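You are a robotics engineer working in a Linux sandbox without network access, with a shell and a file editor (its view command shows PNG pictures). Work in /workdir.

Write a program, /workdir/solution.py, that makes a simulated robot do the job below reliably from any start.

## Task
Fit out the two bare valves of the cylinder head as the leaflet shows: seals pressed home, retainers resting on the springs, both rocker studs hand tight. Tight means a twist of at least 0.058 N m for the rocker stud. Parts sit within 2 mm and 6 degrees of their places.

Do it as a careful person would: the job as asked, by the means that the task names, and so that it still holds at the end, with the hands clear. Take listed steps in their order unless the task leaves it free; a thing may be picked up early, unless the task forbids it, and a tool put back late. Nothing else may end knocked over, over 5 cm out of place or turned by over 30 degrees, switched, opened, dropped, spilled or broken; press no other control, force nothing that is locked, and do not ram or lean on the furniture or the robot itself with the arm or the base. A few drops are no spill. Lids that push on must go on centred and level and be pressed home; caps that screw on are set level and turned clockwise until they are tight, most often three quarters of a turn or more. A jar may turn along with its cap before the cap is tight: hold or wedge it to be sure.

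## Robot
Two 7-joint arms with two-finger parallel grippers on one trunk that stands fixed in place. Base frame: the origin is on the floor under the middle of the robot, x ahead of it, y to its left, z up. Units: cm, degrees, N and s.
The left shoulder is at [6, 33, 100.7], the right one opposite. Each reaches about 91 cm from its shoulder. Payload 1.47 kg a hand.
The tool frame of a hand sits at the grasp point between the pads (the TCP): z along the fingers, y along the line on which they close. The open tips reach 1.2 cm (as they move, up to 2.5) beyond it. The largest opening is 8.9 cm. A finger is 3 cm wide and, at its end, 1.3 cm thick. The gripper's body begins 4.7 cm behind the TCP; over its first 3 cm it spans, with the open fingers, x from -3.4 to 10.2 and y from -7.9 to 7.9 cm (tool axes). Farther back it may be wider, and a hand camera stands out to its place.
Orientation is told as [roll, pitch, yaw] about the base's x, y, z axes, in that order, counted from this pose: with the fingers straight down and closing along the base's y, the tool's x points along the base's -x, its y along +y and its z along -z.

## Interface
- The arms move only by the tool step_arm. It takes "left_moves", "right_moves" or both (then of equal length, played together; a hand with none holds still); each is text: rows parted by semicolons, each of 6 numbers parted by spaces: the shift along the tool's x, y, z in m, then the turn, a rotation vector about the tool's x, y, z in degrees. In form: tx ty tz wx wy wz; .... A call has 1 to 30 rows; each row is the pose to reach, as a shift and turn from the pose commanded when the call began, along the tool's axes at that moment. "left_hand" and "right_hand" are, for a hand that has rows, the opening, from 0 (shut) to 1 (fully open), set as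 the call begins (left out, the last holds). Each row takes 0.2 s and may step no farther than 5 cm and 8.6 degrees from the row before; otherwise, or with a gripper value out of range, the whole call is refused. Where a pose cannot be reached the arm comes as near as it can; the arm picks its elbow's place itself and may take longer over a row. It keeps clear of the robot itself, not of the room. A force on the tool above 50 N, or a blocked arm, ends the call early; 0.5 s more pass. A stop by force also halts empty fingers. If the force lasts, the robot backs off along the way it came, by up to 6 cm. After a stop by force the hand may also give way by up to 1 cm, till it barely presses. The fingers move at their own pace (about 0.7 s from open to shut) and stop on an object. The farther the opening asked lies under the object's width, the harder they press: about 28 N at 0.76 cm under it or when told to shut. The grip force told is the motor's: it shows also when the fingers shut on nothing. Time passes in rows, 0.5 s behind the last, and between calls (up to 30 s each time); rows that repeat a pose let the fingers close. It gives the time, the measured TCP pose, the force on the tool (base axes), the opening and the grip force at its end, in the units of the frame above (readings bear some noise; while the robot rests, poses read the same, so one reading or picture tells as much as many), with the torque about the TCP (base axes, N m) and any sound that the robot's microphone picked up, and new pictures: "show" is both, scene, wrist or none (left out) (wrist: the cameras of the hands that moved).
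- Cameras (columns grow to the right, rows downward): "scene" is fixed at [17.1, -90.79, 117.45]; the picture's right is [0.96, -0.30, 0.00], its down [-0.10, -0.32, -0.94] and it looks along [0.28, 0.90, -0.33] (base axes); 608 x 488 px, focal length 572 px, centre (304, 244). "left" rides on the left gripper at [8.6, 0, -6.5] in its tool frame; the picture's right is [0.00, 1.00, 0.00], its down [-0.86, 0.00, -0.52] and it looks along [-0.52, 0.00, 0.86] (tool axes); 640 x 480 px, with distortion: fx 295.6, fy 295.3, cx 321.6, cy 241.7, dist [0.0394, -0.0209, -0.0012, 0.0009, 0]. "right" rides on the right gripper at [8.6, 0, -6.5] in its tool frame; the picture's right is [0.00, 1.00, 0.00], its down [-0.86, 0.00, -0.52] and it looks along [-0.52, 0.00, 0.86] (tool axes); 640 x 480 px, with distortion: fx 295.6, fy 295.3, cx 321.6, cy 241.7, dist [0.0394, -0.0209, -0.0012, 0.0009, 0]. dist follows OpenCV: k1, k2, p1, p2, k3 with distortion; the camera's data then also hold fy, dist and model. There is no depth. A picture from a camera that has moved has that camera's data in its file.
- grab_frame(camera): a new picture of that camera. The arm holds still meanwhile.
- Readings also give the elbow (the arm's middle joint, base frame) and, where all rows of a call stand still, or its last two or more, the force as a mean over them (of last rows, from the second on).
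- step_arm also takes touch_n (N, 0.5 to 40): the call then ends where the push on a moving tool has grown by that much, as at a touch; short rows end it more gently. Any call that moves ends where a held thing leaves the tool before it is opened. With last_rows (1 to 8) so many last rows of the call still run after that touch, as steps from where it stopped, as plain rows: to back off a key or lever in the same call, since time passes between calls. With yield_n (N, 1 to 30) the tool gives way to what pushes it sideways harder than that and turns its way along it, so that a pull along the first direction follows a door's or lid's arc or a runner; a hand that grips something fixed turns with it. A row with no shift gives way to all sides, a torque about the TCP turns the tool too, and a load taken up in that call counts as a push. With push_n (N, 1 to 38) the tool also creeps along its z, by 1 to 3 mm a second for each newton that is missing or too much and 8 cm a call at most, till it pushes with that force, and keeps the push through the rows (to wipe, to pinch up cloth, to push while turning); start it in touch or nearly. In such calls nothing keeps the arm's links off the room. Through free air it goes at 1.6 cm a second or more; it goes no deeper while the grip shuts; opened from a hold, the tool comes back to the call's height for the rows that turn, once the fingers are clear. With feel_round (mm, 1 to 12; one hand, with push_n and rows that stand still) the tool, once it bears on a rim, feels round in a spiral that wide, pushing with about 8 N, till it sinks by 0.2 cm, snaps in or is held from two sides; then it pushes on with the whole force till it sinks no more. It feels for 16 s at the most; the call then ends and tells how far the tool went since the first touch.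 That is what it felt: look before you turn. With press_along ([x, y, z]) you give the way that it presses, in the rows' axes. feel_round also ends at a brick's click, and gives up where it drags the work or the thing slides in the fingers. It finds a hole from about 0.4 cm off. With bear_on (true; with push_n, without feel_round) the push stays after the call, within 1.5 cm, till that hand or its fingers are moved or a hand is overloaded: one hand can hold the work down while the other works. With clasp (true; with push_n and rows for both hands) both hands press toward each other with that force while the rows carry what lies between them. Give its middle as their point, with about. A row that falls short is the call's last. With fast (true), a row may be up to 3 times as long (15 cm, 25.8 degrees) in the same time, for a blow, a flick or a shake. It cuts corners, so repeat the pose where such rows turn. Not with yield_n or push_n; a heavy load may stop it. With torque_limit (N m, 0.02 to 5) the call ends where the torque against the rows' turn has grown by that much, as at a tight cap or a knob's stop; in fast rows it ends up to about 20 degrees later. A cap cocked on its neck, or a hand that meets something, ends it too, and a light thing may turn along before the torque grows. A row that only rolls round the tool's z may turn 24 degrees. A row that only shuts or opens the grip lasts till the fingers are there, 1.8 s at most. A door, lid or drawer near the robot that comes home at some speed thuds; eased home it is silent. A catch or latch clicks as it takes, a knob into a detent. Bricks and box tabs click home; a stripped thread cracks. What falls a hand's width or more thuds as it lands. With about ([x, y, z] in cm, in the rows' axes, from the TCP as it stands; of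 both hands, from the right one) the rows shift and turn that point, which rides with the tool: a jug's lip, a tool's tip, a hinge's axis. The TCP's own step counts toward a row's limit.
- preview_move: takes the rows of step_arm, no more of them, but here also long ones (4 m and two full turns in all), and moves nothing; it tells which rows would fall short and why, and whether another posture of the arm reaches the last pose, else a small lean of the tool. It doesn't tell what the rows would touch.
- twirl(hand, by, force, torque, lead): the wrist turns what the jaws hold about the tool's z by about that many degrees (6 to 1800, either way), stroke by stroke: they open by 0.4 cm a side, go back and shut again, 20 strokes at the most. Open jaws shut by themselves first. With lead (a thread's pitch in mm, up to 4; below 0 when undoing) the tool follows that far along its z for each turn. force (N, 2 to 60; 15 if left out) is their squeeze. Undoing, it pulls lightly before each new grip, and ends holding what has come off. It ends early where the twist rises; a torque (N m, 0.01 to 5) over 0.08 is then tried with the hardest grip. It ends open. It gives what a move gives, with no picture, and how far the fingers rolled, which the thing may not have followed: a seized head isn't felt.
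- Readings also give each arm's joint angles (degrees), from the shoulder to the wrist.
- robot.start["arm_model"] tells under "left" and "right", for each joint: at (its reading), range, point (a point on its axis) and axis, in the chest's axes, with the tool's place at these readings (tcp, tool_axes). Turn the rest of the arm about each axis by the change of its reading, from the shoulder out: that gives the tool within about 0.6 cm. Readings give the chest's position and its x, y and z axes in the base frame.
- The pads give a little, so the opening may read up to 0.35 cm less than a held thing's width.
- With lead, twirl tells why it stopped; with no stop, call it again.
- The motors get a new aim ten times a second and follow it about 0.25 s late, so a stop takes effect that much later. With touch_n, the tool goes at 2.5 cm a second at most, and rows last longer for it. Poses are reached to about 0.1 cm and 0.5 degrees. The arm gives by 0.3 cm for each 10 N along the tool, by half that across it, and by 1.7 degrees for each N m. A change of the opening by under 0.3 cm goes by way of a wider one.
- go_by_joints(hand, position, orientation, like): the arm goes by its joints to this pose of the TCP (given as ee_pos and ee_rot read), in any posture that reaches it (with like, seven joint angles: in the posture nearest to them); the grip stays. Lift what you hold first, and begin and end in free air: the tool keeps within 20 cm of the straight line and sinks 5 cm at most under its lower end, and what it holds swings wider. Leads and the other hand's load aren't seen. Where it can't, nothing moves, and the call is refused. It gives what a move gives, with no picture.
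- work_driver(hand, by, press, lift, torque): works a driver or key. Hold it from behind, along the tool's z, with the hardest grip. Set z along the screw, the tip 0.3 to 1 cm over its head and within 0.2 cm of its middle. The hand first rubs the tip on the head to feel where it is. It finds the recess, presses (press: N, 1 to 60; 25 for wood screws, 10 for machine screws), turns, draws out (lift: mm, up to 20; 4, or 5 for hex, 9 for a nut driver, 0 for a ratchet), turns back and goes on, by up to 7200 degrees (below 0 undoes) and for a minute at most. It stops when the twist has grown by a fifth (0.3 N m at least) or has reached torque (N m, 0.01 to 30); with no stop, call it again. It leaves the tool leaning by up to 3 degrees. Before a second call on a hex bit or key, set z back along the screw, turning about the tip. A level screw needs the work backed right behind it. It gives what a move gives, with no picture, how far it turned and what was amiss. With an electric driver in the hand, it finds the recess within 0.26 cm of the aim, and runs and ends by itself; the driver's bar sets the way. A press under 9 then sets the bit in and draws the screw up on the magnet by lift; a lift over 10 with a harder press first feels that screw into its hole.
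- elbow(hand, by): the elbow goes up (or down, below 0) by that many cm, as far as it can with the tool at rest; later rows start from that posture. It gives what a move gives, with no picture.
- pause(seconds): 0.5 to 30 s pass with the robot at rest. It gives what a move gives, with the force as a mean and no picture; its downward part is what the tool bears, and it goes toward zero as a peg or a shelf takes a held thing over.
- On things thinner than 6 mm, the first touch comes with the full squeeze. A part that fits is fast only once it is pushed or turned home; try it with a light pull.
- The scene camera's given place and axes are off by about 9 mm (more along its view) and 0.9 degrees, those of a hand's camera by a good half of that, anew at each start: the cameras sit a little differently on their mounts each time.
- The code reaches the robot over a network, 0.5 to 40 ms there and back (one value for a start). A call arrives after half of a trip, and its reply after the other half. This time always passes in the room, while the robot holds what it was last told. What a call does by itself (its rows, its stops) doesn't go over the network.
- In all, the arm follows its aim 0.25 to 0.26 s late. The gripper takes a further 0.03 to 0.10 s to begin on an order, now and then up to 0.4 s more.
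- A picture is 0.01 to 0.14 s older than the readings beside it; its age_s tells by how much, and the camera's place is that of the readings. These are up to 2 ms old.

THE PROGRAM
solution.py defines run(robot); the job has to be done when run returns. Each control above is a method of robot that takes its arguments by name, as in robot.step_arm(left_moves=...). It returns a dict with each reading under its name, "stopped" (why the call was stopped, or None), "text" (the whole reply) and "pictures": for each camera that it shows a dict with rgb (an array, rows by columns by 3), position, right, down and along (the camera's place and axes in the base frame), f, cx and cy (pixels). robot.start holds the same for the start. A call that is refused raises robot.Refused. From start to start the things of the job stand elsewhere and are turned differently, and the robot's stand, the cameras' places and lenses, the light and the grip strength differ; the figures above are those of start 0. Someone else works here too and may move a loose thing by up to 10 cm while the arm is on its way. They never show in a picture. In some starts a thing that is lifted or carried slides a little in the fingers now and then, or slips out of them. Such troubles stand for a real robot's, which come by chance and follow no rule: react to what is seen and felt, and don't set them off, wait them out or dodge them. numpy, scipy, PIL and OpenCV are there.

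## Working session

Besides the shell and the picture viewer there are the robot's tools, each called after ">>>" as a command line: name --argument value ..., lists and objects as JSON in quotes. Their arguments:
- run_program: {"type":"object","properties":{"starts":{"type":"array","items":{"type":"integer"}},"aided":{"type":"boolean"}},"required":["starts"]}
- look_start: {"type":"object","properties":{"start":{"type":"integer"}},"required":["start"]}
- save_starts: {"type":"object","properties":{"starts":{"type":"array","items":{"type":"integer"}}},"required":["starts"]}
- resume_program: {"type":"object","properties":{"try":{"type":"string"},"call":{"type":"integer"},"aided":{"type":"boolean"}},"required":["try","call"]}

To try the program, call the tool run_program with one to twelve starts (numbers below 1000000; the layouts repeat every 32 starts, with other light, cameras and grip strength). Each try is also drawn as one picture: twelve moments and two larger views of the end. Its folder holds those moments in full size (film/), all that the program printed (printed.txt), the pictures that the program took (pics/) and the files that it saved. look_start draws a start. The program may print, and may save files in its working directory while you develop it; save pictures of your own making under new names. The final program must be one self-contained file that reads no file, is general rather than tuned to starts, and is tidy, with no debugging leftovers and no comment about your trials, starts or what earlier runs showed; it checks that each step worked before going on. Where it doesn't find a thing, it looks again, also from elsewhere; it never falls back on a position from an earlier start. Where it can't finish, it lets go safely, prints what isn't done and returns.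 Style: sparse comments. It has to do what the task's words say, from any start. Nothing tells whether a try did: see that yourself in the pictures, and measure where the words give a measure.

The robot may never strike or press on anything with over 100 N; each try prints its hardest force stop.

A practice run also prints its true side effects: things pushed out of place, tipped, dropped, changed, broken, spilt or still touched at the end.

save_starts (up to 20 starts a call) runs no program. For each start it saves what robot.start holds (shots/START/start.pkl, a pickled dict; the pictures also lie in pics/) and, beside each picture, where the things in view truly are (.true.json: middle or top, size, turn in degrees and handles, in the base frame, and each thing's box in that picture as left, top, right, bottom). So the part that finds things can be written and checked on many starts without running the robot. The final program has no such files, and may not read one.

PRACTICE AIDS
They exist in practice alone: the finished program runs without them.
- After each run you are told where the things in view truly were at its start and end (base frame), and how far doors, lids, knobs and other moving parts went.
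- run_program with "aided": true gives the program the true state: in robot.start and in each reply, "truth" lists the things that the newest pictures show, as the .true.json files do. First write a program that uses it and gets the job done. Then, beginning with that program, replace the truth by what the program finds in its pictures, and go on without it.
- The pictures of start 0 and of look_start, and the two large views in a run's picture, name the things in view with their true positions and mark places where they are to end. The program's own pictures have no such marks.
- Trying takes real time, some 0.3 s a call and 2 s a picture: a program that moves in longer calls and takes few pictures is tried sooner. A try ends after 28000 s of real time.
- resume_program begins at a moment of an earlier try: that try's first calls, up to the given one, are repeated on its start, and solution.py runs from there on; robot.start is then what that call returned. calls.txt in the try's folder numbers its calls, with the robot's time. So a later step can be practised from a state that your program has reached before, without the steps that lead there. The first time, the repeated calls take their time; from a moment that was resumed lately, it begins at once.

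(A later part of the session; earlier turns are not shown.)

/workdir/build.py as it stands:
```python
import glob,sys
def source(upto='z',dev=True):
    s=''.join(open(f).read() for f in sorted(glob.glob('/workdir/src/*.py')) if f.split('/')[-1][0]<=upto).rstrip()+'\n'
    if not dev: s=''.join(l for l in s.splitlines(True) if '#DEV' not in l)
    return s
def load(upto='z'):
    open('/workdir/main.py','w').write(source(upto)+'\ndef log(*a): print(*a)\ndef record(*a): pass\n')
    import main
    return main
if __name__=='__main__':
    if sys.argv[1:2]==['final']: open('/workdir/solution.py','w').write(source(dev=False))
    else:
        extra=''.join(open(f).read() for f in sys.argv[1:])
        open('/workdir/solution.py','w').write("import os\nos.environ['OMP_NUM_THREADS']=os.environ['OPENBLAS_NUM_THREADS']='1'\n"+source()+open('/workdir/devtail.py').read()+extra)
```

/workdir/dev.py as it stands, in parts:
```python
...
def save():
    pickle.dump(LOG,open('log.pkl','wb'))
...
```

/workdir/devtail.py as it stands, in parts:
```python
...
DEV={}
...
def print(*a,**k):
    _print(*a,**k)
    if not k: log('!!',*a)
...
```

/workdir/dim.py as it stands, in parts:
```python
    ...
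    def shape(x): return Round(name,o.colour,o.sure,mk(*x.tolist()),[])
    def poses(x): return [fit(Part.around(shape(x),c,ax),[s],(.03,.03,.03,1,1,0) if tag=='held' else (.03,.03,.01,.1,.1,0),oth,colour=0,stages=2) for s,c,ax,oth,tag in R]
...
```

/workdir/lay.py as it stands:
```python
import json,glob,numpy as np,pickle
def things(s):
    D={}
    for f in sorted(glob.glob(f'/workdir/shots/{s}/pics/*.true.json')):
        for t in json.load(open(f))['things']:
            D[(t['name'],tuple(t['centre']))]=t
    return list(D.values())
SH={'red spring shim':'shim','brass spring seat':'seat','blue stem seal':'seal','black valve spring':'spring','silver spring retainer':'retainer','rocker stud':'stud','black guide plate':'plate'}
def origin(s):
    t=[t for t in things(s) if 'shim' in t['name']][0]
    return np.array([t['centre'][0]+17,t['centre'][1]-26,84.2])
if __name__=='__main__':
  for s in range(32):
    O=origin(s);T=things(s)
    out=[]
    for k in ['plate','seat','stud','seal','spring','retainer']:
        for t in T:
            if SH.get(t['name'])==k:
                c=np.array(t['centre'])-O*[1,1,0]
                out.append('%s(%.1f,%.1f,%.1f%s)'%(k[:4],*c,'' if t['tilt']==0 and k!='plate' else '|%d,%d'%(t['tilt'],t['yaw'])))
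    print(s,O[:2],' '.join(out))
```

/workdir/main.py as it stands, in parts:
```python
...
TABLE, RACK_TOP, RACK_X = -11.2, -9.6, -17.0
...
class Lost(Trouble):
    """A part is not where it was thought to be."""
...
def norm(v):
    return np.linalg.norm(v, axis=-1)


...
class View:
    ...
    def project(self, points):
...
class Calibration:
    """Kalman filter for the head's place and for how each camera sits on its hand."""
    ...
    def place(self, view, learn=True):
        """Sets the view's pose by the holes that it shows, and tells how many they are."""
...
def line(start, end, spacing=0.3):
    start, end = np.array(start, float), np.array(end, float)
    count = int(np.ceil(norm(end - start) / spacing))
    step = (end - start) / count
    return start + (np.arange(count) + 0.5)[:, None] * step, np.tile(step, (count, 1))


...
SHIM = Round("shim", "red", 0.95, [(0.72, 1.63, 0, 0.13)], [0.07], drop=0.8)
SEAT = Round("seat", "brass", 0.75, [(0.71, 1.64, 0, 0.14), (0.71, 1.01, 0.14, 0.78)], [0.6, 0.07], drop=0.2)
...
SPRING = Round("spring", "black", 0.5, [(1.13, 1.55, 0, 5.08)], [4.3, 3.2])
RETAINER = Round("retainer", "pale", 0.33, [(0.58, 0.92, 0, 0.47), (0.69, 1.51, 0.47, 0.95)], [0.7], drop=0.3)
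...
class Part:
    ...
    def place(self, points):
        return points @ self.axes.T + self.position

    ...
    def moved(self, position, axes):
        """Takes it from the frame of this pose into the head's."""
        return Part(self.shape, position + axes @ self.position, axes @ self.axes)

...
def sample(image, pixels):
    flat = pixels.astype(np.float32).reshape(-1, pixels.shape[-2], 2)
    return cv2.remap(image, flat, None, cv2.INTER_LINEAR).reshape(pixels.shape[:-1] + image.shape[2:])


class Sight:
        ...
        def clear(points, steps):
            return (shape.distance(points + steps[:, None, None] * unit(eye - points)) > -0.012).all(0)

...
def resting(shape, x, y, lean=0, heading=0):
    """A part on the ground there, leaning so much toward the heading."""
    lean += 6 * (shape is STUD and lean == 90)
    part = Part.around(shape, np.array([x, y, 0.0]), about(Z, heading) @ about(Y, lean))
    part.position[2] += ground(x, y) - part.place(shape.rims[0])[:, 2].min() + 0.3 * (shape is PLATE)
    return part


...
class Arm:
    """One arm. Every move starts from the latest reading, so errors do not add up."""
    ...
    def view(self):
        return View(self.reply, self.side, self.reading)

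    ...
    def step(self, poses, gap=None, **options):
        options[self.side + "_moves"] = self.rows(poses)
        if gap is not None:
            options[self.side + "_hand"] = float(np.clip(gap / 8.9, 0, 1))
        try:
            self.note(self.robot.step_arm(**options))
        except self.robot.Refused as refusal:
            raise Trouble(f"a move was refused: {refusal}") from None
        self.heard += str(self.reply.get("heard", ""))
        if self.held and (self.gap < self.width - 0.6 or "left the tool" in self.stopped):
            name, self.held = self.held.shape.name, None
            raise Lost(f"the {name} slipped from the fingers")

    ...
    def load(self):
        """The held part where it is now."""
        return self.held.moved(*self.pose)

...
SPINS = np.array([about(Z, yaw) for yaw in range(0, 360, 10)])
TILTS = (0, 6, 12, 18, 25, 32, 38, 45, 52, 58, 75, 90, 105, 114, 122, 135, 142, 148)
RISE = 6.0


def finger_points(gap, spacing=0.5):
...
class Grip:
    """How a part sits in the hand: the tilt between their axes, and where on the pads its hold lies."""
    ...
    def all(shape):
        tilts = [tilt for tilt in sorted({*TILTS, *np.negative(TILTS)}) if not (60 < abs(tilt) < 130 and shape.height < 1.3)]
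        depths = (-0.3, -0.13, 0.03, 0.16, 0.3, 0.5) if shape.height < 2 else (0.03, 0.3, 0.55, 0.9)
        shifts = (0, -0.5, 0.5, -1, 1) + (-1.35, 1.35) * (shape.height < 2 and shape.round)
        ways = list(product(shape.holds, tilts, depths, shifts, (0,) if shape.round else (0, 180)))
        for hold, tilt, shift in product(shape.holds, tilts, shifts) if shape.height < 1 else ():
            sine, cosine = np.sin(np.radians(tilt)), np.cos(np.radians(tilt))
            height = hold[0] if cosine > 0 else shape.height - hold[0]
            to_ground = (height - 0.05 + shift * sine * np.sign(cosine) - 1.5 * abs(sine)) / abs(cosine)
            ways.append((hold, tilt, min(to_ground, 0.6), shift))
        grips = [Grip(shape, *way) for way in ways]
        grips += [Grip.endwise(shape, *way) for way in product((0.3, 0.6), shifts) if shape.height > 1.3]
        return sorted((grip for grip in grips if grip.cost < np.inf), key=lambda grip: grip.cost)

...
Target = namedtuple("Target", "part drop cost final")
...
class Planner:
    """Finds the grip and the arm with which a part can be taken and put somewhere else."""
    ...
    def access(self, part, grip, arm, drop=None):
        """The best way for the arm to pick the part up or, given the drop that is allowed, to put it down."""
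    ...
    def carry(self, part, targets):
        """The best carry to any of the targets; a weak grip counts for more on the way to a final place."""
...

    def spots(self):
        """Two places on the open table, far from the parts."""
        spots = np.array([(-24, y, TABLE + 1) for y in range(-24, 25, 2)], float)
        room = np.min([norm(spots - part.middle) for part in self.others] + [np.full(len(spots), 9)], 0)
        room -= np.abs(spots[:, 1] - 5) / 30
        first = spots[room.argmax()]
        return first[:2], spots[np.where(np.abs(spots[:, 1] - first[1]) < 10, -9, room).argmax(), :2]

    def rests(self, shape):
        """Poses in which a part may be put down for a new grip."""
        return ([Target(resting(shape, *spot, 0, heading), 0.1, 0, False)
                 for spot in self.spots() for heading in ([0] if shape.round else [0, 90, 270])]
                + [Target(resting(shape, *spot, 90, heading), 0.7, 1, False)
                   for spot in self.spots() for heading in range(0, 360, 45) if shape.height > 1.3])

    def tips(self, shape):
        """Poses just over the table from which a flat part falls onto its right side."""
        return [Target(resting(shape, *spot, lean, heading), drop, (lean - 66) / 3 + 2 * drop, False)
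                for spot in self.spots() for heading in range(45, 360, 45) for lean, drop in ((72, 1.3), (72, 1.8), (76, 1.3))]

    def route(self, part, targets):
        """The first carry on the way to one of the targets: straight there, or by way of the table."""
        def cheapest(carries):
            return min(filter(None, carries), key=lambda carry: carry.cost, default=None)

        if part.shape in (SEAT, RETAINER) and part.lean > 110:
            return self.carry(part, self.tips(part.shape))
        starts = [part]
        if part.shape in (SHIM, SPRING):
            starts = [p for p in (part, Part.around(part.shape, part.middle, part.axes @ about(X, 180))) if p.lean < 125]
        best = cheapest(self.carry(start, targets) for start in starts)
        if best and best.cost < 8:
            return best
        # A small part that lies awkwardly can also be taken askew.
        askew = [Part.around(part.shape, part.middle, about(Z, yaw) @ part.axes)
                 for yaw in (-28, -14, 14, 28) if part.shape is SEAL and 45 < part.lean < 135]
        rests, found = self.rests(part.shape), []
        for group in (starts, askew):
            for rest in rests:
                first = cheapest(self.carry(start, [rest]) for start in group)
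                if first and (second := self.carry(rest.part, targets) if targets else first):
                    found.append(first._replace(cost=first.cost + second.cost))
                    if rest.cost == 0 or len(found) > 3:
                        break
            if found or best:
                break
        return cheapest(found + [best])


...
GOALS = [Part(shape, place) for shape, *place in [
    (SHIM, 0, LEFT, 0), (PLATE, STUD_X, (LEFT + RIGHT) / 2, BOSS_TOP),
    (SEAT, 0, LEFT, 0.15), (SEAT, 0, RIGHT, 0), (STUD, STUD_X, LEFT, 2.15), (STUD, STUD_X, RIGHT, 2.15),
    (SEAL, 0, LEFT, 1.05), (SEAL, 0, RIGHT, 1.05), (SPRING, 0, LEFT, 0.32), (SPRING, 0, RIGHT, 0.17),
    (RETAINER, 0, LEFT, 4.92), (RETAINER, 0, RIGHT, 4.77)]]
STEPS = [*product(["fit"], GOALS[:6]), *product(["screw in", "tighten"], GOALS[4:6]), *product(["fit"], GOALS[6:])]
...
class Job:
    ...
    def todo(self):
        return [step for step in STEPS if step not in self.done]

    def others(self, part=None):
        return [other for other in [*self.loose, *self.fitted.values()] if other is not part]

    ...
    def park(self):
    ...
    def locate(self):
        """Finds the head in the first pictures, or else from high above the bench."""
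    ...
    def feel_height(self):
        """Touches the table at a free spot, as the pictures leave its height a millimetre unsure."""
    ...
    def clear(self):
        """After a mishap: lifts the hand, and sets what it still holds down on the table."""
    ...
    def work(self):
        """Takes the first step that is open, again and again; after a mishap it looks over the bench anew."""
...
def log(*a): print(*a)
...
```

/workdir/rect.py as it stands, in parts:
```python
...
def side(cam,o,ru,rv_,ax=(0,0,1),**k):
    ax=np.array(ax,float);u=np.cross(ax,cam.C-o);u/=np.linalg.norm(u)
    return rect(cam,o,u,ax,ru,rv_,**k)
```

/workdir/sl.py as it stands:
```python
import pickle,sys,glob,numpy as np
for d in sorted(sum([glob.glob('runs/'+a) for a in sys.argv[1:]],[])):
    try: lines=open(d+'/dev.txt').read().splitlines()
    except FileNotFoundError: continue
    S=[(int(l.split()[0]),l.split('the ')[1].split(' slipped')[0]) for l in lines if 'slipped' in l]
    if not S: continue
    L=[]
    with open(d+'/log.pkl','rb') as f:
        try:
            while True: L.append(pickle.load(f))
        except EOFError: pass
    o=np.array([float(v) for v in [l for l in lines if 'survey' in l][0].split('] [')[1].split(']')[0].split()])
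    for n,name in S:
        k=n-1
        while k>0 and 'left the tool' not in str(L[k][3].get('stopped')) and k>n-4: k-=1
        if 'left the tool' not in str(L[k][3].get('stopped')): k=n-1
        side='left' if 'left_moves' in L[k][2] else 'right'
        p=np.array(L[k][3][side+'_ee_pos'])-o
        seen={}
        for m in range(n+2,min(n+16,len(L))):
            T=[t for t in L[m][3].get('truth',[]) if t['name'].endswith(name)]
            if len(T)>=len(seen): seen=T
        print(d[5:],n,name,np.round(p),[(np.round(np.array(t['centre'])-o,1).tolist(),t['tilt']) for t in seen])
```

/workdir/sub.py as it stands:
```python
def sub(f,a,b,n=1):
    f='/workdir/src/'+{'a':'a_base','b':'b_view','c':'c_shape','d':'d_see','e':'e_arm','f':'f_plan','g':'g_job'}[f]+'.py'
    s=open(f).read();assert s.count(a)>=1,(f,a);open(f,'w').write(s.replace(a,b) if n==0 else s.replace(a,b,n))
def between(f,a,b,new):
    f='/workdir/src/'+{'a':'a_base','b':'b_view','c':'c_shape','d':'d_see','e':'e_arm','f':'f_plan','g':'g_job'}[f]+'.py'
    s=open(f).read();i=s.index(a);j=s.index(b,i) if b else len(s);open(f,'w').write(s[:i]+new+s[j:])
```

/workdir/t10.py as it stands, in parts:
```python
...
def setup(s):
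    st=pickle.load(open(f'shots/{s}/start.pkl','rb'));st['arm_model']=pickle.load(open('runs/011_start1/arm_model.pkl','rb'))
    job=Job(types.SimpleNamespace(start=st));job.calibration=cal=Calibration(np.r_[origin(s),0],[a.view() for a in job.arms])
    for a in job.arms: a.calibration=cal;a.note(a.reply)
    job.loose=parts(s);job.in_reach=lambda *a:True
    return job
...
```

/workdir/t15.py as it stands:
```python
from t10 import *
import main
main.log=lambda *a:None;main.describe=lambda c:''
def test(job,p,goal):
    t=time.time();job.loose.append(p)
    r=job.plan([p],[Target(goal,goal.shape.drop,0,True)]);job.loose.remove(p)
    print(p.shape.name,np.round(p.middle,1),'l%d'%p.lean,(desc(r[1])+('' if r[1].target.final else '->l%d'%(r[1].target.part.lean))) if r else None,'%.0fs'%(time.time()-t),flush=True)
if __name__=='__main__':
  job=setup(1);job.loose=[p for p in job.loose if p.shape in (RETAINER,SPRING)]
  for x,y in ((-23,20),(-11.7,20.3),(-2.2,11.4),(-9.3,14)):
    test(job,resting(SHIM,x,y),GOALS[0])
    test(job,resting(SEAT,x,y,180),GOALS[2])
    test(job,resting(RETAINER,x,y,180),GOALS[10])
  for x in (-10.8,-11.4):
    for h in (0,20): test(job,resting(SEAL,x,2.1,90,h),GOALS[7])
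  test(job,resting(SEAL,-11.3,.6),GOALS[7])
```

```bash
cd /workdir && (timeout 560 python3 t10.py 19 23 25 27 29 31 > o1.txt 2>&1 &  sleep 3; timeout 560 python3 t10.py 21 24 26 28 30 > o2.txt 2>&1; wait); cat o1.txt o2.txt | sort -n | cut -c1-420; python3 sl.py '02*' | cut -c1-220 | tail -40
```

```text
19 127s guidR b18 e0.9/1.5 c7.5(3.4,0.4,1.6) t18 3s | seatR b12 e0.6/-1.4 c5.1(2.3,0.3,2.2) t11 26s | studL b58 e3.6/0.2 c7.5(2.2,3.1,1.9) t38 9s | Sr25/100 | Hl18/36 | Sr25/120 | Hr9/34 | sealR b12 e0.4/-1.1 c3.5(1.1,0.9,1.2) t11 41s
21 47s Sr0/165 | Hl9/34 | Sr0/165 | Hr9/34
23 94s studR b-38 e4.4/-0.8 c11.9(3.3,6.7,0.8) t57->l0 13s | Sl0/165 | Hl9/34 | Sl0/165 | Hl9/34 | sealR b114 e1.7/0.1 c14.4(2.1,1.2,0.5) t24->l90 49s | sealR b-45 e0.2/-0.2 c9.3(2.7,3.9,2.0) t45 22s
24 121s Sl0/165 | Hl9/34 | Sl0/165 | Hl9/34 | sealL b-38 e1.1/0.3 c14.3(5.4,4.5,1.2) t38->l0 22s | sealL b-122 e-0.1/0.7 c19.1(1.8,5.6,1.5) t57->l90 53s | sealR b-25 e-0.2/-0.7 c9.0(1.2,5.9,1.6) t65 20s
25 78s Sr25/125 | Hr18/36 | Sr25/140 | Hr9/34 | sealR b6 e0.4/-0.0 c3.2(1.4,0.7,0.8) t6 28s | sealL b38 e1.1/-0.3 c12.8(5.4,2.9,1.6) t38->l0 12s
26 142s Sr0/165 | Hl9/34 | Sr0/165 | Hr9/34 | NONE seal [ -7.9   2.1 -10.3] l90
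27 55s Sl25/135 | Hl9/34 | Sl25/115 | Hl18/36
28 27s Sl0/165 | Hl9/34 | Sl0/165 | Hl9/34
29 17s Sl0/165 | Hl9/34 | Sl0/165 | Hl9/34
30 114s seatR b18 e0.7/-1.4 c5.8(2.9,0.3,1.4) t17 28s | Sl25/115 | Hl9/34 | Sr32/120 | Hr18/36 | sealR b38 e1.1/-0.3 c14.9(5.4,3.9,2.2) t38->l0 30s
31 83s Sl0/165 | Hl9/34 | Sl0/165 | Hl9/34 | sealL b114 e1.8/0.7 c23.1(8.1,3.0,2.2) t26->l90 35s | sealL b-38 e-0.1/-0.7 c8.4(2.6,3.2,2.0) t52 17s | spriL b-58 e3.2/-0.1 c6.9(1.2,2.2,3.2) t34 20s
020_start14 28 shim [-0.  8.  8.] [([-1.5, -0.1, 0.1], 180)]
020_start8 53 guide plate [6. 6. 9.] [([6.7, 7.2, 2.3], 91)]
022_start105 67 seat [-17.  21.   0.] [([-17.3, 22.9, -8.4], 32), ([0.0, 8.0, 0.5], 0)]
022_start105 68 part [-17.  21.   1.] []
022_start109 143 stud [2. 1. 9.] []
022_start109 144 part [3. 2. 9.] []
022_start113 143 stud [2. 1. 7.] [([4.6, 3.3, 5.1], 0), ([4.6, 8.1, 5.1], 0)]
023_start100 105 stud [-10. -30.   2.] [([-21.6, -17.3, -8.1], 0), ([-9.2, -29.2, -8.1], 0)]
023_start100 603 seal [-23.  17.  -2.] [([-21.8, -10.8, -10.3], 0), ([-27.1, 21.4, -10.3], 0)]
023_start159 690 spring [-24. -12.   1.] [([-10.7, 8.2, -9.7], 90), ([-35.1, -37.8, -82.6], 90)]
026_start42 61 retainer [-22. -14.  -1.] [([-23.2, -16.5, -10.6], 180), ([-17.6, -11.9, -9.0], 0)]
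026_start42 107 retainer [-23. -17.  -2.] [([-23.2, -16.6, -10.6], 180), ([-17.6, -11.9, -9.0], 0)]
026_start5 44 seal [-13.   1.  -7.] [([-8.5, 0.4, -10.4], 0), ([-0.0, 8.0, 1.9], 0)]
027_start122 94 stud [-25. -15.   2.] [([-25.1, -14.8, -8.2], 0), ([-12.2, 0.5, -8.2], 0)]
027_start122 436 spring [-1.  6. 15.] [([0.1, 7.8, 2.9], 0), ([-11.9, 17.4, -8.7], 180)]
027_start138 119 seat [-17.  21.   0.] [([-12.9, 19.7, -9.9], 33), ([0.0, 8.0, 0.6], 0)]
027_start152 45 guide plate [-16. -24.   0.] [([-11.6, -21.4, -10.6], 0)]
027_start152 447 spring [-22. -16.   1.] [([-22.4, 10.2, -8.7], 0), ([-21.6, -16.9, -8.7], 0)]
028_start143 429 spring [-12. -15.   1.] [([0.1, 8.0, 2.8], 0), ([-12.4, -11.3, -9.7], 90)]
028_start151 355 retainer [-17.  -5.   0.] [([-17.5, -3.2, -8.8], 25), ([-17.0, -9.6, -8.4], 0)]
028_start158 455 retainer [-18. -10.  -0.] [([0.0, 7.9, 5.2], 0), ([-19.5, -5.8, -9.2], 0)]
029_start170 94 seat [-26.   8.  -2.] []
029_start182 54 retainer [-19.  28.  10.] [([7.4, 56.2, -10.7], 180), ([-17.4, -11.8, -9.1], 0)]
```

View /workdir/start0/pics/000_scene.png

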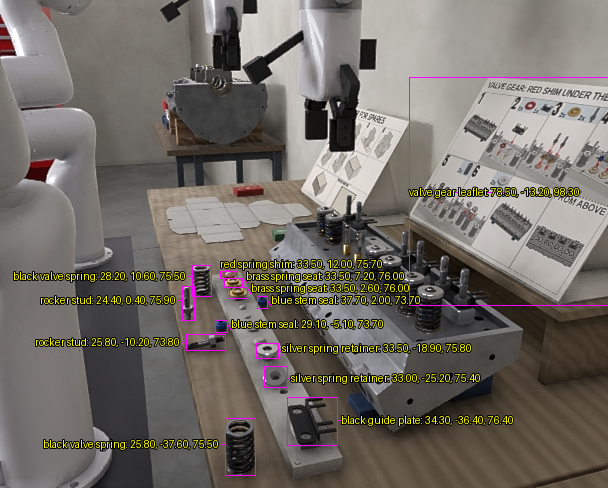

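```bash
cd /workdir && cat lay.py | head -30; python3 - <<'E'
from lay import *
import numpy as np
for s in range(32):
    o=origin(s)
    print(s,np.round(o,1),[(t['name'],list(np.round(np.array(t['centre'])-o,1)),t.get('size')) for t in things(s) if t['name'] not in SH and s<3])
E
```

```text
import json,glob,numpy as np,pickle
def things(s):
    D={}
    for f in sorted(glob.glob(f'/workdir/shots/{s}/pics/*.true.json')):
        for t in json.load(open(f))['things']:
            D[(t['name'],tuple(t['centre']))]=t
    return list(D.values())
SH={'red spring shim':'shim','brass spring seat':'seat','blue stem seal':'seal','black valve spring':'spring','silver spring retainer':'retainer','rocker stud':'stud','black guide plate':'plate'}
def origin(s):
    t=[t for t in things(s) if 'shim' in t['name']][0]
    return np.array([t['centre'][0]+17,t['centre'][1]-26,84.2])
if __name__=='__main__':
  for s in range(32):
    O=origin(s);T=things(s)
    out=[]
    for k in ['plate','seat','stud','seal','spring','retainer']:
        for t in T:
            if SH.get(t['name'])==k:
                c=np.array(t['centre'])-O*[1,1,0]
                out.append('%s(%.1f,%.1f,%.1f%s)'%(k[:4],*c,'' if t['tilt']==0 and k!='plate' else '|%d,%d'%(t['tilt'],t['yaw'])))
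    print(s,O[:2],' '.join(out))
0 [ 50.5 -14.   84.2] [('valve gear leaflet', [np.float64(28.0), np.float64(0.8), np.float64(14.1)], [42.0, 19.3, 26.5])]
1 [50.5  6.  84.2] [('white mailer right inner wall', [np.float64(-13.0), np.float64(55.6), np.float64(-11.1)], None), ('white mailer right wall top', [np.float64(-13.0), np.float64(59.0), np.float64(-11.1)], None)]
2 [60.5 -4.  84.2] [('white mailer right inner wall', [np.float64(-13.0), np.float64(55.6), np.float64(-11.1)], None), ('valve gear leaflet', [np.float64(29.0), np.float64(1.0), np.float64(14.1)], [42.0, 19.3, 26.5])]
3 [60.5  1.  84.2] []
4 [65.5 -4.  84.2] []
5 [60.5  6.  84.2] []
6 [ 65.5 -14.   84.2] []
7 [55.5  6.  84.2] []
8 [55.5 -4.  84.2] []
9 [55.5 -9.  84.2] []
10 [ 70.5 -14.   84.2] []
11 [55.5 -9.  84.2] []
12 [55.5  1.  84.2] []
13 [65.5 -9.  84.2] []
14 [70.5 -9.  84.2] []
15 [55.5 -9.  84.2] []
16 [70.5 -9.  84.2] []
17 [55.5 -9.  84.2] []
18 [70.5 -4.  84.2] []
19 [70.5 -9.  84.2] []
20 [65.5 -9.  84.2] []
21 [ 60.5 -14.   84.2] []
22 [50.5  1.  84.2] []
23 [65.5  6.  84.2] []
24 [60.5  6.  84.2] []
25 [ 70.5 -14.   84.2] []
26 [ 60.5 -14.   84.2] []
27 [70.5  1.  84.2] []
28 [55.5 -4.  84.2] []
29 [55.5 -9.  84.2] []
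30 [70.5 -4.  84.2] []
31 [50.5 -9.  84.2] []
```

```bash
cd /workdir && ls shots/0/pics; python3 - <<'E'
from PIL import Image
import glob
ims=[]
for s in (0,1,10):
    row=[Image.open(glob.glob(f'shots/{s}/pics/*_{c}.png')[0]).resize((480,360)) for c in ('left','right','scene')]
    ims.append(row)
W=Image.new('RGB',(1440,1080))
for i,r in enumerate(ims):
    for j,im in enumerate(r): W.paste(im,(480*j,360*i))
W.save('v/ends.png')
E
```

```text
000_left.json
000_left.png
000_left.true.json
000_right.json
000_right.png
000_right.true.json
000_scene.json
000_scene.png
000_scene.true.json
```

View /workdir/v/ends.png

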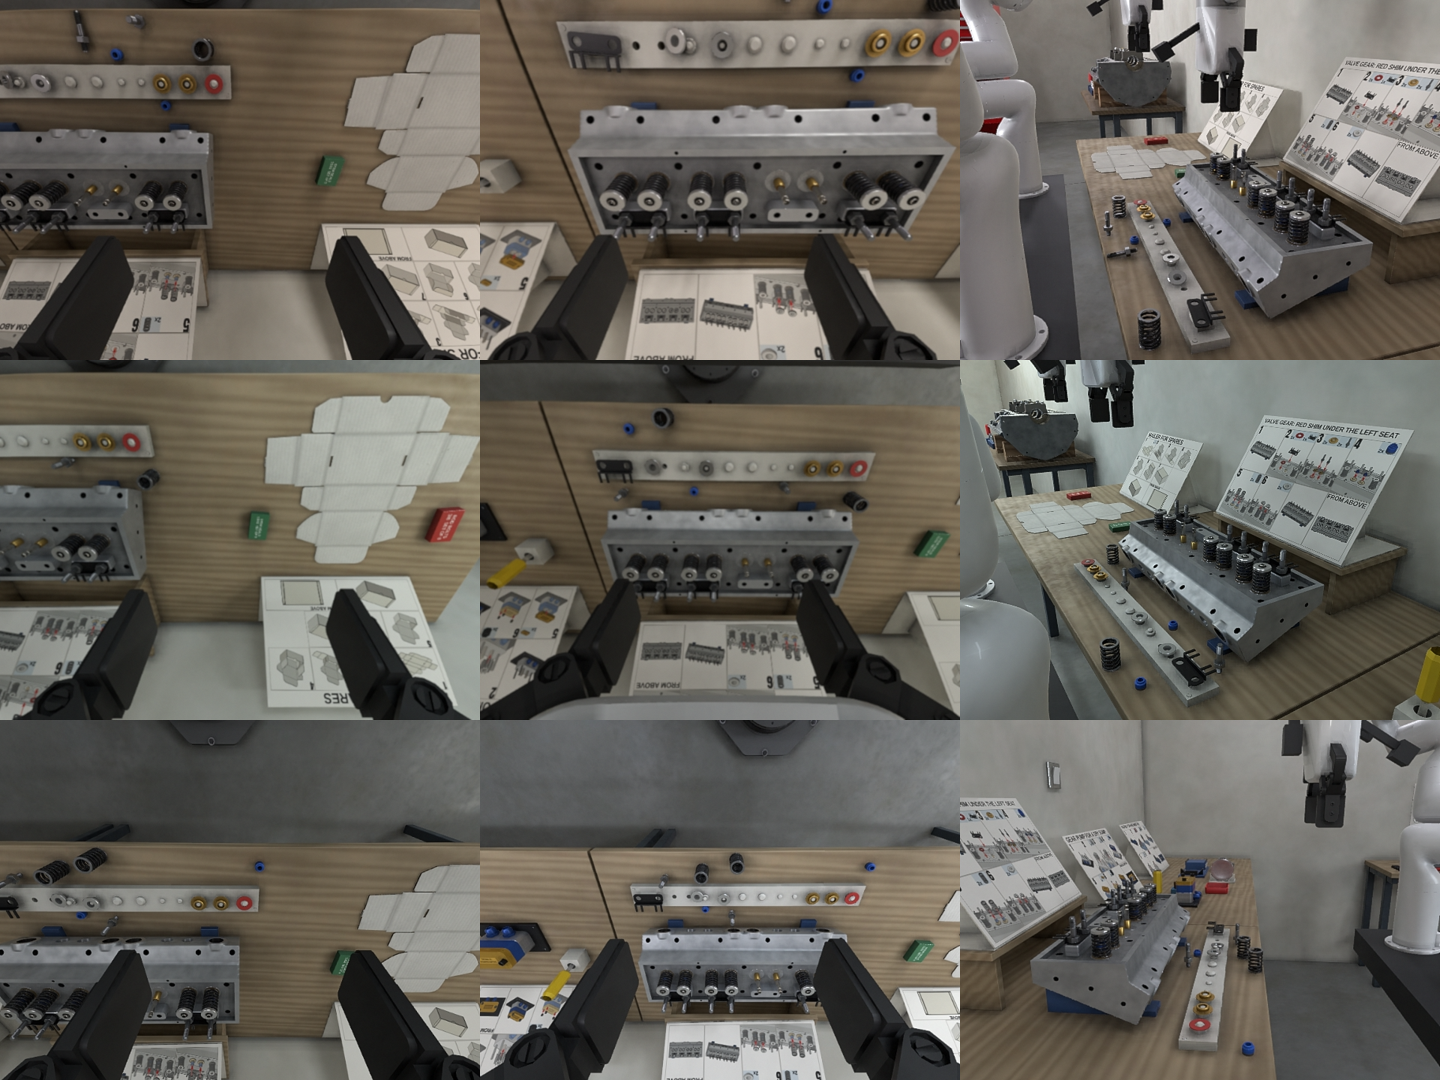

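```bash
cd /workdir && cat > t26.py <<'E'
from t10 import *
from PIL import Image,ImageDraw
rows=[]
for s in (1,10,22,19):
    st=pickle.load(open(f'shots/{s}/start.pkl','rb'));st['arm_model']=pickle.load(open('runs/011_start1/arm_model.pkl','rb'))
    job=Job(types.SimpleNamespace(start=st));views=[a.view() for a in job.arms]
    cal=Calibration(np.r_[origin(s),0],views)
    for v in views: cal.place(v)
    x,y=np.meshgrid(np.arange(-32,22,.2),np.arange(62,-62,-.2),indexing='ij')
    P=np.dstack([x,y,np.full_like(x,TABLE)])[::-1]
    ims=[sample(v.rgb,v.project(P)) for v in views]
    im=np.where((y>15)[...,None],ims[0],ims[1])
    I=Image.fromarray(im);d=ImageDraw.Draw(I)
    for yy in range(-60,61,10): d.line([(62-yy)*5,0,(62-yy)*5,270],fill=(0,255,0));d.text(((62-yy)*5+2,0),str(yy),fill=(255,0,0))
    for xx in range(-30,21,10): d.line([0,(22-xx)*5,620,(22-xx)*5],fill=(0,255,0));d.text((0,(22-xx)*5),str(xx),fill=(255,0,0))
    rows.append(np.array(I))
Image.fromarray(np.concatenate([np.concatenate(rows[:2],1),np.concatenate(rows[2:],1)])).save('v/ends.png')
E
python3 t26.py
```

```text
(no output)
```

View /workdir/v/ends.png

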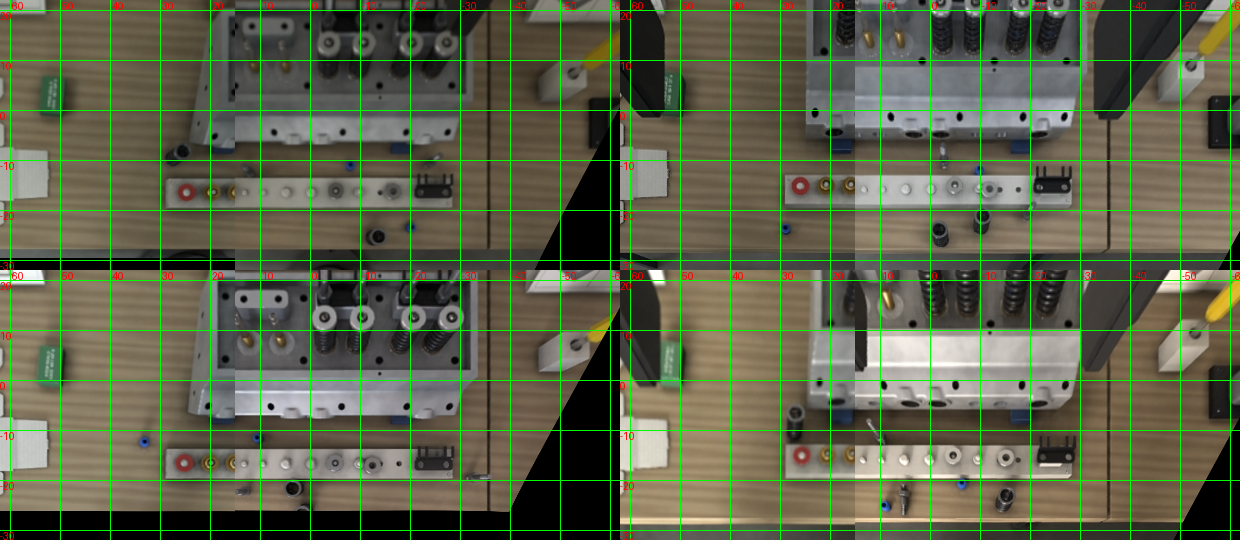

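```bash
cd /workdir && cp -r src bak/src_c10a && python3 - <<'E'
from sub import *
between('f',"    def rests(self, shape):","        starts = [part]",'''    def rests(self, shape):
        """Poses in which a part may be put down for a new grip."""
        spots = [*self.spots(), OPEN_TABLE[0]]
        leans = [(0, 0.1, 0, [0] if shape.round else [0, 90, 270])]
        if shape.height > 1.3:
            leans.append((90, 0.7, 1, range(0, 360, 45)))
        elif shape is not SHIM:
            leans.append((180, 0.1, 0, [0]))
        return [Target(resting(shape, *spot, lean, heading), drop, cost, False)
                for lean, drop, cost, headings in leans for spot in spots for heading in headings]

    def tips(self, shape):
        """Poses just over the table from which a flat part falls onto its right side."""
        return [Target(resting(shape, *spot, lean, heading), drop, (lean - 66) / 3 + 2 * drop, False)
                for spot in OPEN_TABLE for heading in range(0, 360, 45) for lean, drop in ((72, 1.3), (72, 1.8), (76, 1.3))]

    def route(self, part, targets):
        """The first carry on the way to one of the targets: straight there, or by way of the table."""
        def cheapest(carries):
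            return min(filter(None, carries), key=lambda carry: carry.cost, default=None)

        if overturned := part.shape in (SEAT, RETAINER) and part.lean > 110:
            targets = self.tips(part.shape)
''')
sub('f',"if best and best.cost < 8:","if best and best.cost < 8 + 9 * overturned:")
sub('f',"RISE = 6.0\n","RISE = 6.0\nOPEN_TABLE = [(-16, 39), (-4, 39)]\n")
sub('f',"114, 122, 135, 142, 148)","114, 122, 135, 142, 148, 165, 180)")
sub('f','''        tilts = [tilt for tilt in sorted({*TILTS, *np.negative(TILTS)}) if not (60 < abs(tilt) < 130 and shape.height < 1.3)]''',
'''        low, high = (60, 130) if shape.height < 1.3 else (150, 190)
        tilts = [tilt for tilt in sorted({*TILTS, *np.negative(TILTS)}) if not low < abs(tilt) < high]''')
E
cat > t27.py <<'E'
from t15 import *
for s in map(int,sys.argv[1:]):
  job=setup(s);job.loose=[p for p in job.loose if p.shape in (SPRING,)];print(s,origin(s))
  for x,y in ((-23,-20),(-23,20),(-12,2),(-16,39)):
    test(job,resting(SEAT,x,y,180),GOALS[2])
    test(job,resting(RETAINER,x,y,180),GOALS[10])
E
python3 -c "import build;build.load()"; (timeout 570 python3 t27.py 1 3 > o1.txt 2>&1 & sleep 3; timeout 570 python3 t27.py 0 10 > o2.txt 2>&1; wait); cat o1.txt o2.txt
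```

```text
1 [50.5  6.  84.2]
seat [-23.  -20.  -10.8] l180 seatL b142 e-0.2/-0.4 c19.6(5.4,3.4,4.9) t38->l72 64s
retainer [-23.  -20.  -10.7] l180 retaR b142 e-0.0/-0.7 c23.7(7.2,1.6,8.6) t37->l76 34s
seat [-23.   20.  -10.8] l180 seatL b142 e-0.2/-0.4 c20.0(5.4,3.8,4.9) t38->l72 59s
retainer [-23.   20.  -10.7] l180 retaR b142 e-0.0/-0.7 c25.5(7.2,3.4,8.6) t38->l76 35s
seat [-12.    2.  -10.8] l180 seatR b142 e-0.2/-0.4 c22.5(5.4,3.1,7.7) t38->l76 69s
retainer [-12.    2.  -10.7] l180 retaR b142 e-0.0/-0.7 c25.2(7.2,3.1,8.6) t38->l76 42s
seat [-16.   39.  -10.8] l180 seatL b142 e-0.2/-0.4 c17.6(5.4,1.4,4.9) t37->l72 67s
retainer [-16.   39.  -10.7] l180 retaR b142 e-0.0/-0.7 c27.7(7.2,5.6,8.6) t38->l76 36s
3 [60.5  1.  84.2]
seat [-23.  -20.  -10.8] l180 seatR b135 e-0.9/-1.0 c21.1(6.8,1.9,6.5) t45->l72 68s
0 [ 50.5 -14.   84.2]
seat [-23.  -20.  -10.8] l180 seatL b-180 e0.7/-1.4 c22.7(1.7,2.6,1.2) t0->l180 43s
retainer [-23.  -20.  -10.7] l180 retaL b-180 e0.9/-1.4 c24.0(2.2,2.8,1.2) t0->l180 21s
seat [-23.   20.  -10.8] l180 seatL b180 e0.7/-0.0 c20.8(1.1,1.2,1.3) t0->l180 47s
retainer [-23.   20.  -10.7] l180 retaL b180 e0.9/0.5 c22.0(1.9,1.1,1.2) t0->l180 28s
seat [-12.    2.  -10.8] l180 seatR b142 e-0.4/-1.4 c19.6(3.4,3.9,6.0) t38->l76 49s
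retainer [-12.    2.  -10.7] l180 retaR b142 e-0.0/-1.2 c20.5(3.6,4.6,6.0) t38->l76 30s
seat [-16.   39.  -10.8] l180 seatR b142 e-0.2/-1.1 c16.5(3.3,1.4,5.6) t37->l76 58s
retainer [-16.   39.  -10.7] l180 retaR b142 e-0.0/-1.2 c17.3(3.6,1.4,6.0) t37->l76 53s
10 [ 70.5 -14.   84.2]
seat [-23.  -20.  -10.8] l180 seatR b142 e-0.2/-1.1 c15.7(3.3,1.5,4.8) t37->l76 22s
retainer [-23.  -20.  -10.7] l180 retaR b142 e-0.0/-1.2 c16.6(3.6,1.5,5.2) t37->l76 10s
seat [-23.   20.  -10.8] l180 seatR b142 e-0.2/-1.1 c15.9(3.3,1.6,4.8) t38->l76 29s
retainer [-23.   20.  -10.7] l180 retaR b142 e-0.0/-1.2 c16.7(3.6,1.6,5.2) t38->l76 14s
seat [-12.    2.  -10.8] l180 seatL b142 e-0.2/-1.1 c17.8(3.3,2.6,5.6) t38->l76 50s
retainer [-12.    2.  -10.7] l180 retaL b142 e-0.0/-1.2 c18.6(3.6,2.8,6.0) t38->l76 38s
seat [-16.   39.  -10.8] l180 seatR b142 e-0.2/-1.1 c16.1(3.3,1.9,4.8) t38->l76 50s
```

```bash
cd /workdir && cat > t28.py <<'E'
from t15 import *
for s in map(int,sys.argv[1:]):
  job=setup(s);job.loose=[];print(s,origin(s))
  P=Planner(job.arms,[],None)
  for sh in (SEAT,RETAINER):
   G=[g for g in Grip.all(sh) if abs(g.tilt) in(135,142)]
   for spot in ((-16,39),(-5,39),(6,39),(-24,15),(-24,-15)):
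    out=[]
    src=resting(sh,*spot,180)
    for arm in job.arms:
      r=[(g.cost+a.cost,g) for g in G if (a:=P.access(src,g,arm))]
      if not r: out.append('  -');continue
      r.sort(key=lambda t:t[0]);best=None
      for c,g in r[:6]:
        for h in range(0,360,45):
          for lean,drop in((72,1.3),(72,1.8),(76,1.3),(76,1.8),(80,1.3)):
            a=P.access(resting(sh,*spot,lean,h),g,arm,drop)
            if a and (not best or c+a.cost+(lean-66)/3+2*drop<best[0]): best=(c+a.cost+(lean-66)/3+2*drop,'%s b%d pick%.1f+%.1f drop%.1f l%d h%d d%.1f'%(arm.side[0],g.tilt,g.cost,c-g.cost,a.cost,lean,h,drop))
      out.append(best[1] if best else '%s pick%.1f nodrop'%(arm.side[0],r[0][0]))
    print(' ',sh.name,spot,' | '.join(out),flush=True)
E
(timeout 570 python3 t28.py 1 3 > o1.txt 2>&1 & sleep 3; timeout 570 python3 t28.py 0 10 > o2.txt 2>&1; wait); cat o1.txt o2.txt
```

```text
1 [50.5  6.  84.2]
  seat (-16, 39) l b142 pick3.3+1.4 drop5.0 l76 h180 d1.8 | r pick6.0 nodrop
  seat (-5, 39) l pick4.6 nodrop |   -
  seat (6, 39) l pick4.6 nodrop |   -
  seat (-24, 15) l b142 pick3.3+1.4 drop6.6 l76 h45 d1.8 | r pick5.0 nodrop
  seat (-24, -15) l b142 pick3.3+2.5 drop5.8 l76 h45 d1.3 | r b142 pick3.3+1.7 drop6.0 l76 h315 d1.8
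  retainer (-16, 39) l pick5.1 nodrop | r pick6.5 nodrop
  retainer (-5, 39) l pick5.1 nodrop |   -
  retainer (6, 39) l pick5.1 nodrop |   -
  retainer (-24, 15) l b142 pick7.2+1.5 drop6.2 l76 h45 d1.8 | r pick5.5 nodrop
  retainer (-24, -15) l b142 pick3.6+2.6 drop6.1 l76 h45 d1.3 | r b142 pick3.6+1.7 drop6.3 l76 h315 d1.8
3 [60.5  1.  84.2]
  seat (-16, 39) l pick4.6 nodrop | r pick5.0 nodrop
  seat (-5, 39) l pick4.6 nodrop |   -
  seat (6, 39) l pick4.6 nodrop |   -
  seat (-24, 15) l b142 pick3.3+1.4 drop5.6 l76 h45 d1.8 | r pick5.0 nodrop
  seat (-24, -15) l b142 pick3.4+2.2 drop5.7 l76 h45 d1.3 | r b142 pick3.3+1.4 drop5.6 l76 h315 d1.8
  retainer (-16, 39) l pick5.1 nodrop | r pick5.5 nodrop
  retainer (-5, 39) l pick5.1 nodrop |   -
  retainer (6, 39) l pick5.1 nodrop |   -
  retainer (-24, 15) l b142 pick3.6+1.5 drop5.8 l76 h45 d1.8 | r b142 pick3.6+2.8 drop5.9 l76 h315 d1.3
  retainer (-24, -15) l b142 pick3.6+2.6 drop5.6 l76 h45 d1.3 | r b142 pick3.6+1.5 drop5.9 l76 h315 d1.8
0 [ 50.5 -14.   84.2]
  seat (-16, 39) l pick4.6 nodrop | r b142 pick3.3+1.4 drop5.6 l76 h0 d1.3
  seat (-5, 39) l pick4.6 nodrop | r b142 pick3.3+1.4 drop5.9 l76 h0 d1.3
  seat (6, 39) l pick4.6 nodrop | r b142 pick3.4+1.6 drop5.2 l76 h0 d1.3
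  seat (-24, 15) l b142 pick3.3+2.1 drop5.7 l76 h45 d1.8 | r b142 pick3.3+2.2 drop5.6 l76 h315 d1.8
  seat (-24, -15) l pick4.9 nodrop | r pick5.3 nodrop
  retainer (-16, 39) l pick5.1 nodrop | r b142 pick3.6+1.4 drop6.0 l76 h0 d1.3
  retainer (-5, 39) l pick5.1 nodrop | r b142 pick3.6+1.5 drop6.2 l76 h0 d1.3
  retainer (6, 39) l pick5.1 nodrop | r b142 pick3.6+1.9 drop5.1 l76 h0 d1.3
  retainer (-24, 15) l b142 pick3.6+2.1 drop6.0 l76 h45 d1.8 | r b142 pick3.6+2.2 drop5.9 l76 h315 d1.8
  retainer (-24, -15) l pick5.4 nodrop | r pick5.8 nodrop
10 [ 70.5 -14.   84.2]
  seat (-16, 39) l b142 pick3.3+1.4 drop4.3 l76 h45 d1.8 | r b142 pick3.4+1.6 drop5.4 l76 h0 d1.3
  seat (-5, 39) l b142 pick3.3+1.5 drop4.2 l76 h45 d1.8 | r pick4.9 nodrop
  seat (6, 39) l pick4.6 nodrop |   -
  seat (-24, 15) l b142 pick3.3+1.4 drop4.6 l76 h45 d1.3 | r b142 pick3.3+1.4 drop4.6 l76 h315 d1.3
  seat (-24, -15) l b142 pick3.4+1.8 drop5.8 l76 h0 d1.3 | r b142 pick3.3+1.4 drop4.1 l80 h270 d1.3
  retainer (-16, 39) l b142 pick3.6+1.4 drop4.6 l76 h45 d1.8 | r b142 pick3.6+1.9 drop5.3 l76 h0 d1.3
  retainer (-5, 39) l b142 pick3.6+1.5 drop4.4 l76 h45 d1.8 | r pick5.4 nodrop
  retainer (6, 39) l pick5.1 nodrop |   -
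  retainer (-24, 15) l b142 pick3.6+1.5 drop4.9 l76 h45 d1.3 | r b142 pick3.6+1.5 drop5.0 l76 h315 d1.3
  retainer (-24, -15) l b142 pick3.6+2.0 drop5.7 l76 h0 d1.3 | r b142 pick3.6+1.5 drop4.3 l80 h270 d1.3
```

```bash
cd /workdir && python3 - <<'E'
from sub import *
sub('f',"OPEN_TABLE = [(-16, 39), (-4, 39)]\n","")
between('f',"    def spots(self):","    def route(",'''    def spots(self):
        """Places on the open table, far from the parts: two before the rack and one beside it."""
        spots = np.array([(-24, y, TABLE + 1) for y in range(-24, 25, 2)], float)
        room = np.min([norm(spots - part.middle) for part in self.others] + [np.full(len(spots), 9)], 0)
        room -= np.abs(spots[:, 1] - 5) / 30
        first = spots[room.argmax()]
        return first[:2], spots[np.where(np.abs(spots[:, 1] - first[1]) < 10, -9, room).argmax(), :2], (-16, 39)

    def rests(self, shape):
        """Poses in which a part may be put down for a new grip."""
        ways = [(0, [0] if shape.round else [0, 90, 270], 0.1, 0)]
        if shape is not SHIM:
            ways.append((90, range(0, 360, 45), 0.7, 1) if shape.height > 1.3 else (180, [0], 0.1, 0))
        return [Target(resting(shape, *spot, lean, heading), drop, cost, False)
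                for lean, headings, drop, cost in ways for spot in self.spots() for heading in headings]

    def tips(self, shape):
        """Poses just over the table from which a flat part falls onto its right side."""
        return [Target(resting(shape, *spot, lean, heading), drop, (lean - 66) / 3 + 2 * drop, False)
                for spot in self.spots() for heading in range(0, 360, 45) for lean, drop in ((72, 1.3), (76, 1.3), (76, 1.8))]

''')
E
cat > x6.py <<'E'

# practice only: let parts go on the way, to exercise the recovery
import random as _random
_step=Arm.step
def step(self,poses,gap=None,**o):
    D=DEV.setdefault('drops',{})
    if self.held is None or gap is not None: return _step(self,poses,gap,**o)
    job=DEV['job'];key=GOALS.index(job.todo[0][1])
    R=DEV.setdefault('rng',_random.Random(int(abs(DEV['robot'].start['right_force'][0])*1000+DEV['robot'].start['left_joint angles'][2]*100+DEV['robot'].start['pictures']['left']['rgb'].sum())))
    if key not in D:
        D[key]=None
        if R.random()<DEV.get('p',{}).get(self.held.shape.name,0.6):
            D[key]=('up',self.position[2]+R.uniform(6.5,9)) if R.random()<0.5 else ('way',R.uniform(0,1.3)**1.5*norm(self.position[:2]-GOALS[key].position[:2]))
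            if D[key][0]=='way' and R.random()<0.3: D[key]=('way',0.7)
            if D[key][0]=='way': D[key]+=(self.position[2]+5,)
    d=D[key]
    if d:
        for k,(p,a) in enumerate(poses):
            q=self.held.moved(p,a).middle
            if (p[2]>d[1] if d[0]=='up' else p[2]>d[2] and norm(q[:2]-GOALS[key].position[:2])<d[1]+0.3):
                D[key]=None;name=self.held.shape.name
                _step(self,poses[:k+1]);log('DROP',name,np.round(self.load.middle,1),'l%d'%self.load.lean)
                self.held=None;DEV['dropped']=name
                rest=(poses[k+1:k+3]+[poses[min(k+2,len(poses)-1)]]*2)[:2]
                try: _step(self,rest,self.width+0.5)
                except Trouble: _step(self,[self.pose],self.width+0.5)
                _step(self,[self.pose],0)
                raise Lost(f"the {name} slipped from the fingers")
    return _step(self,poses,gap,**o)
Arm.step=step
_survey=Job.survey
def survey(self):
    seen={};_note=Arm.note
    def note(a,r):
        _note(a,r)
        for t in r.get('truth') or []: seen[t['name'],tuple(np.round(t['centre']))]=t
    Arm.note=note
    try: _survey(self)
    finally: Arm.note=_note
    if n:=DEV.pop('dropped',None):
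        log('LAND',n,[(np.round(np.array(t['centre'])-DEV['origin'],1).tolist(),t['tilt']) for t in seen.values() if t['name'].endswith(n)],'SEEN',[(np.round(p.middle,1).tolist(),int(p.lean),round(p.score,2)) for p in self.others() if p.shape.name==n])
Job.survey=survey
def main(robot):
    job=Job(robot);DEV['skip']=6
    job.done|={s for s in STEPS if s[0]!='fit'}
    try:
        job.locate();job.survey();job.feel_height();job.work();job.clear();job.park()
    except Trouble as t: print(t)
DEV['main']=main
E
python3 build.py x6.py && python3 -c "import solution" && cat dv.sh sm.sh
```

```text
#!/bin/bash
# dv.sh run [grep -v pattern]
for d in /workdir/runs/$1; do echo "#### $d"; sed -e 's/as was asked; the commanded pose now lies on/T/; s/ank and bears again, or is held from two side/SANK/; s/\[ */[/g; s/  */ /g; s/ \]/]/g; s/\b0\././g' $d/dev.txt | grep -v -E "${2:-ZZZZ}" | cut -c1-170; done
#!/bin/bash
# short summary of runs
./dv.sh "$1" | grep -E "^####|!!|SLID|SKIP|unwind|REST|end real|Error${2:+|$2}" | cut -c1-150
```

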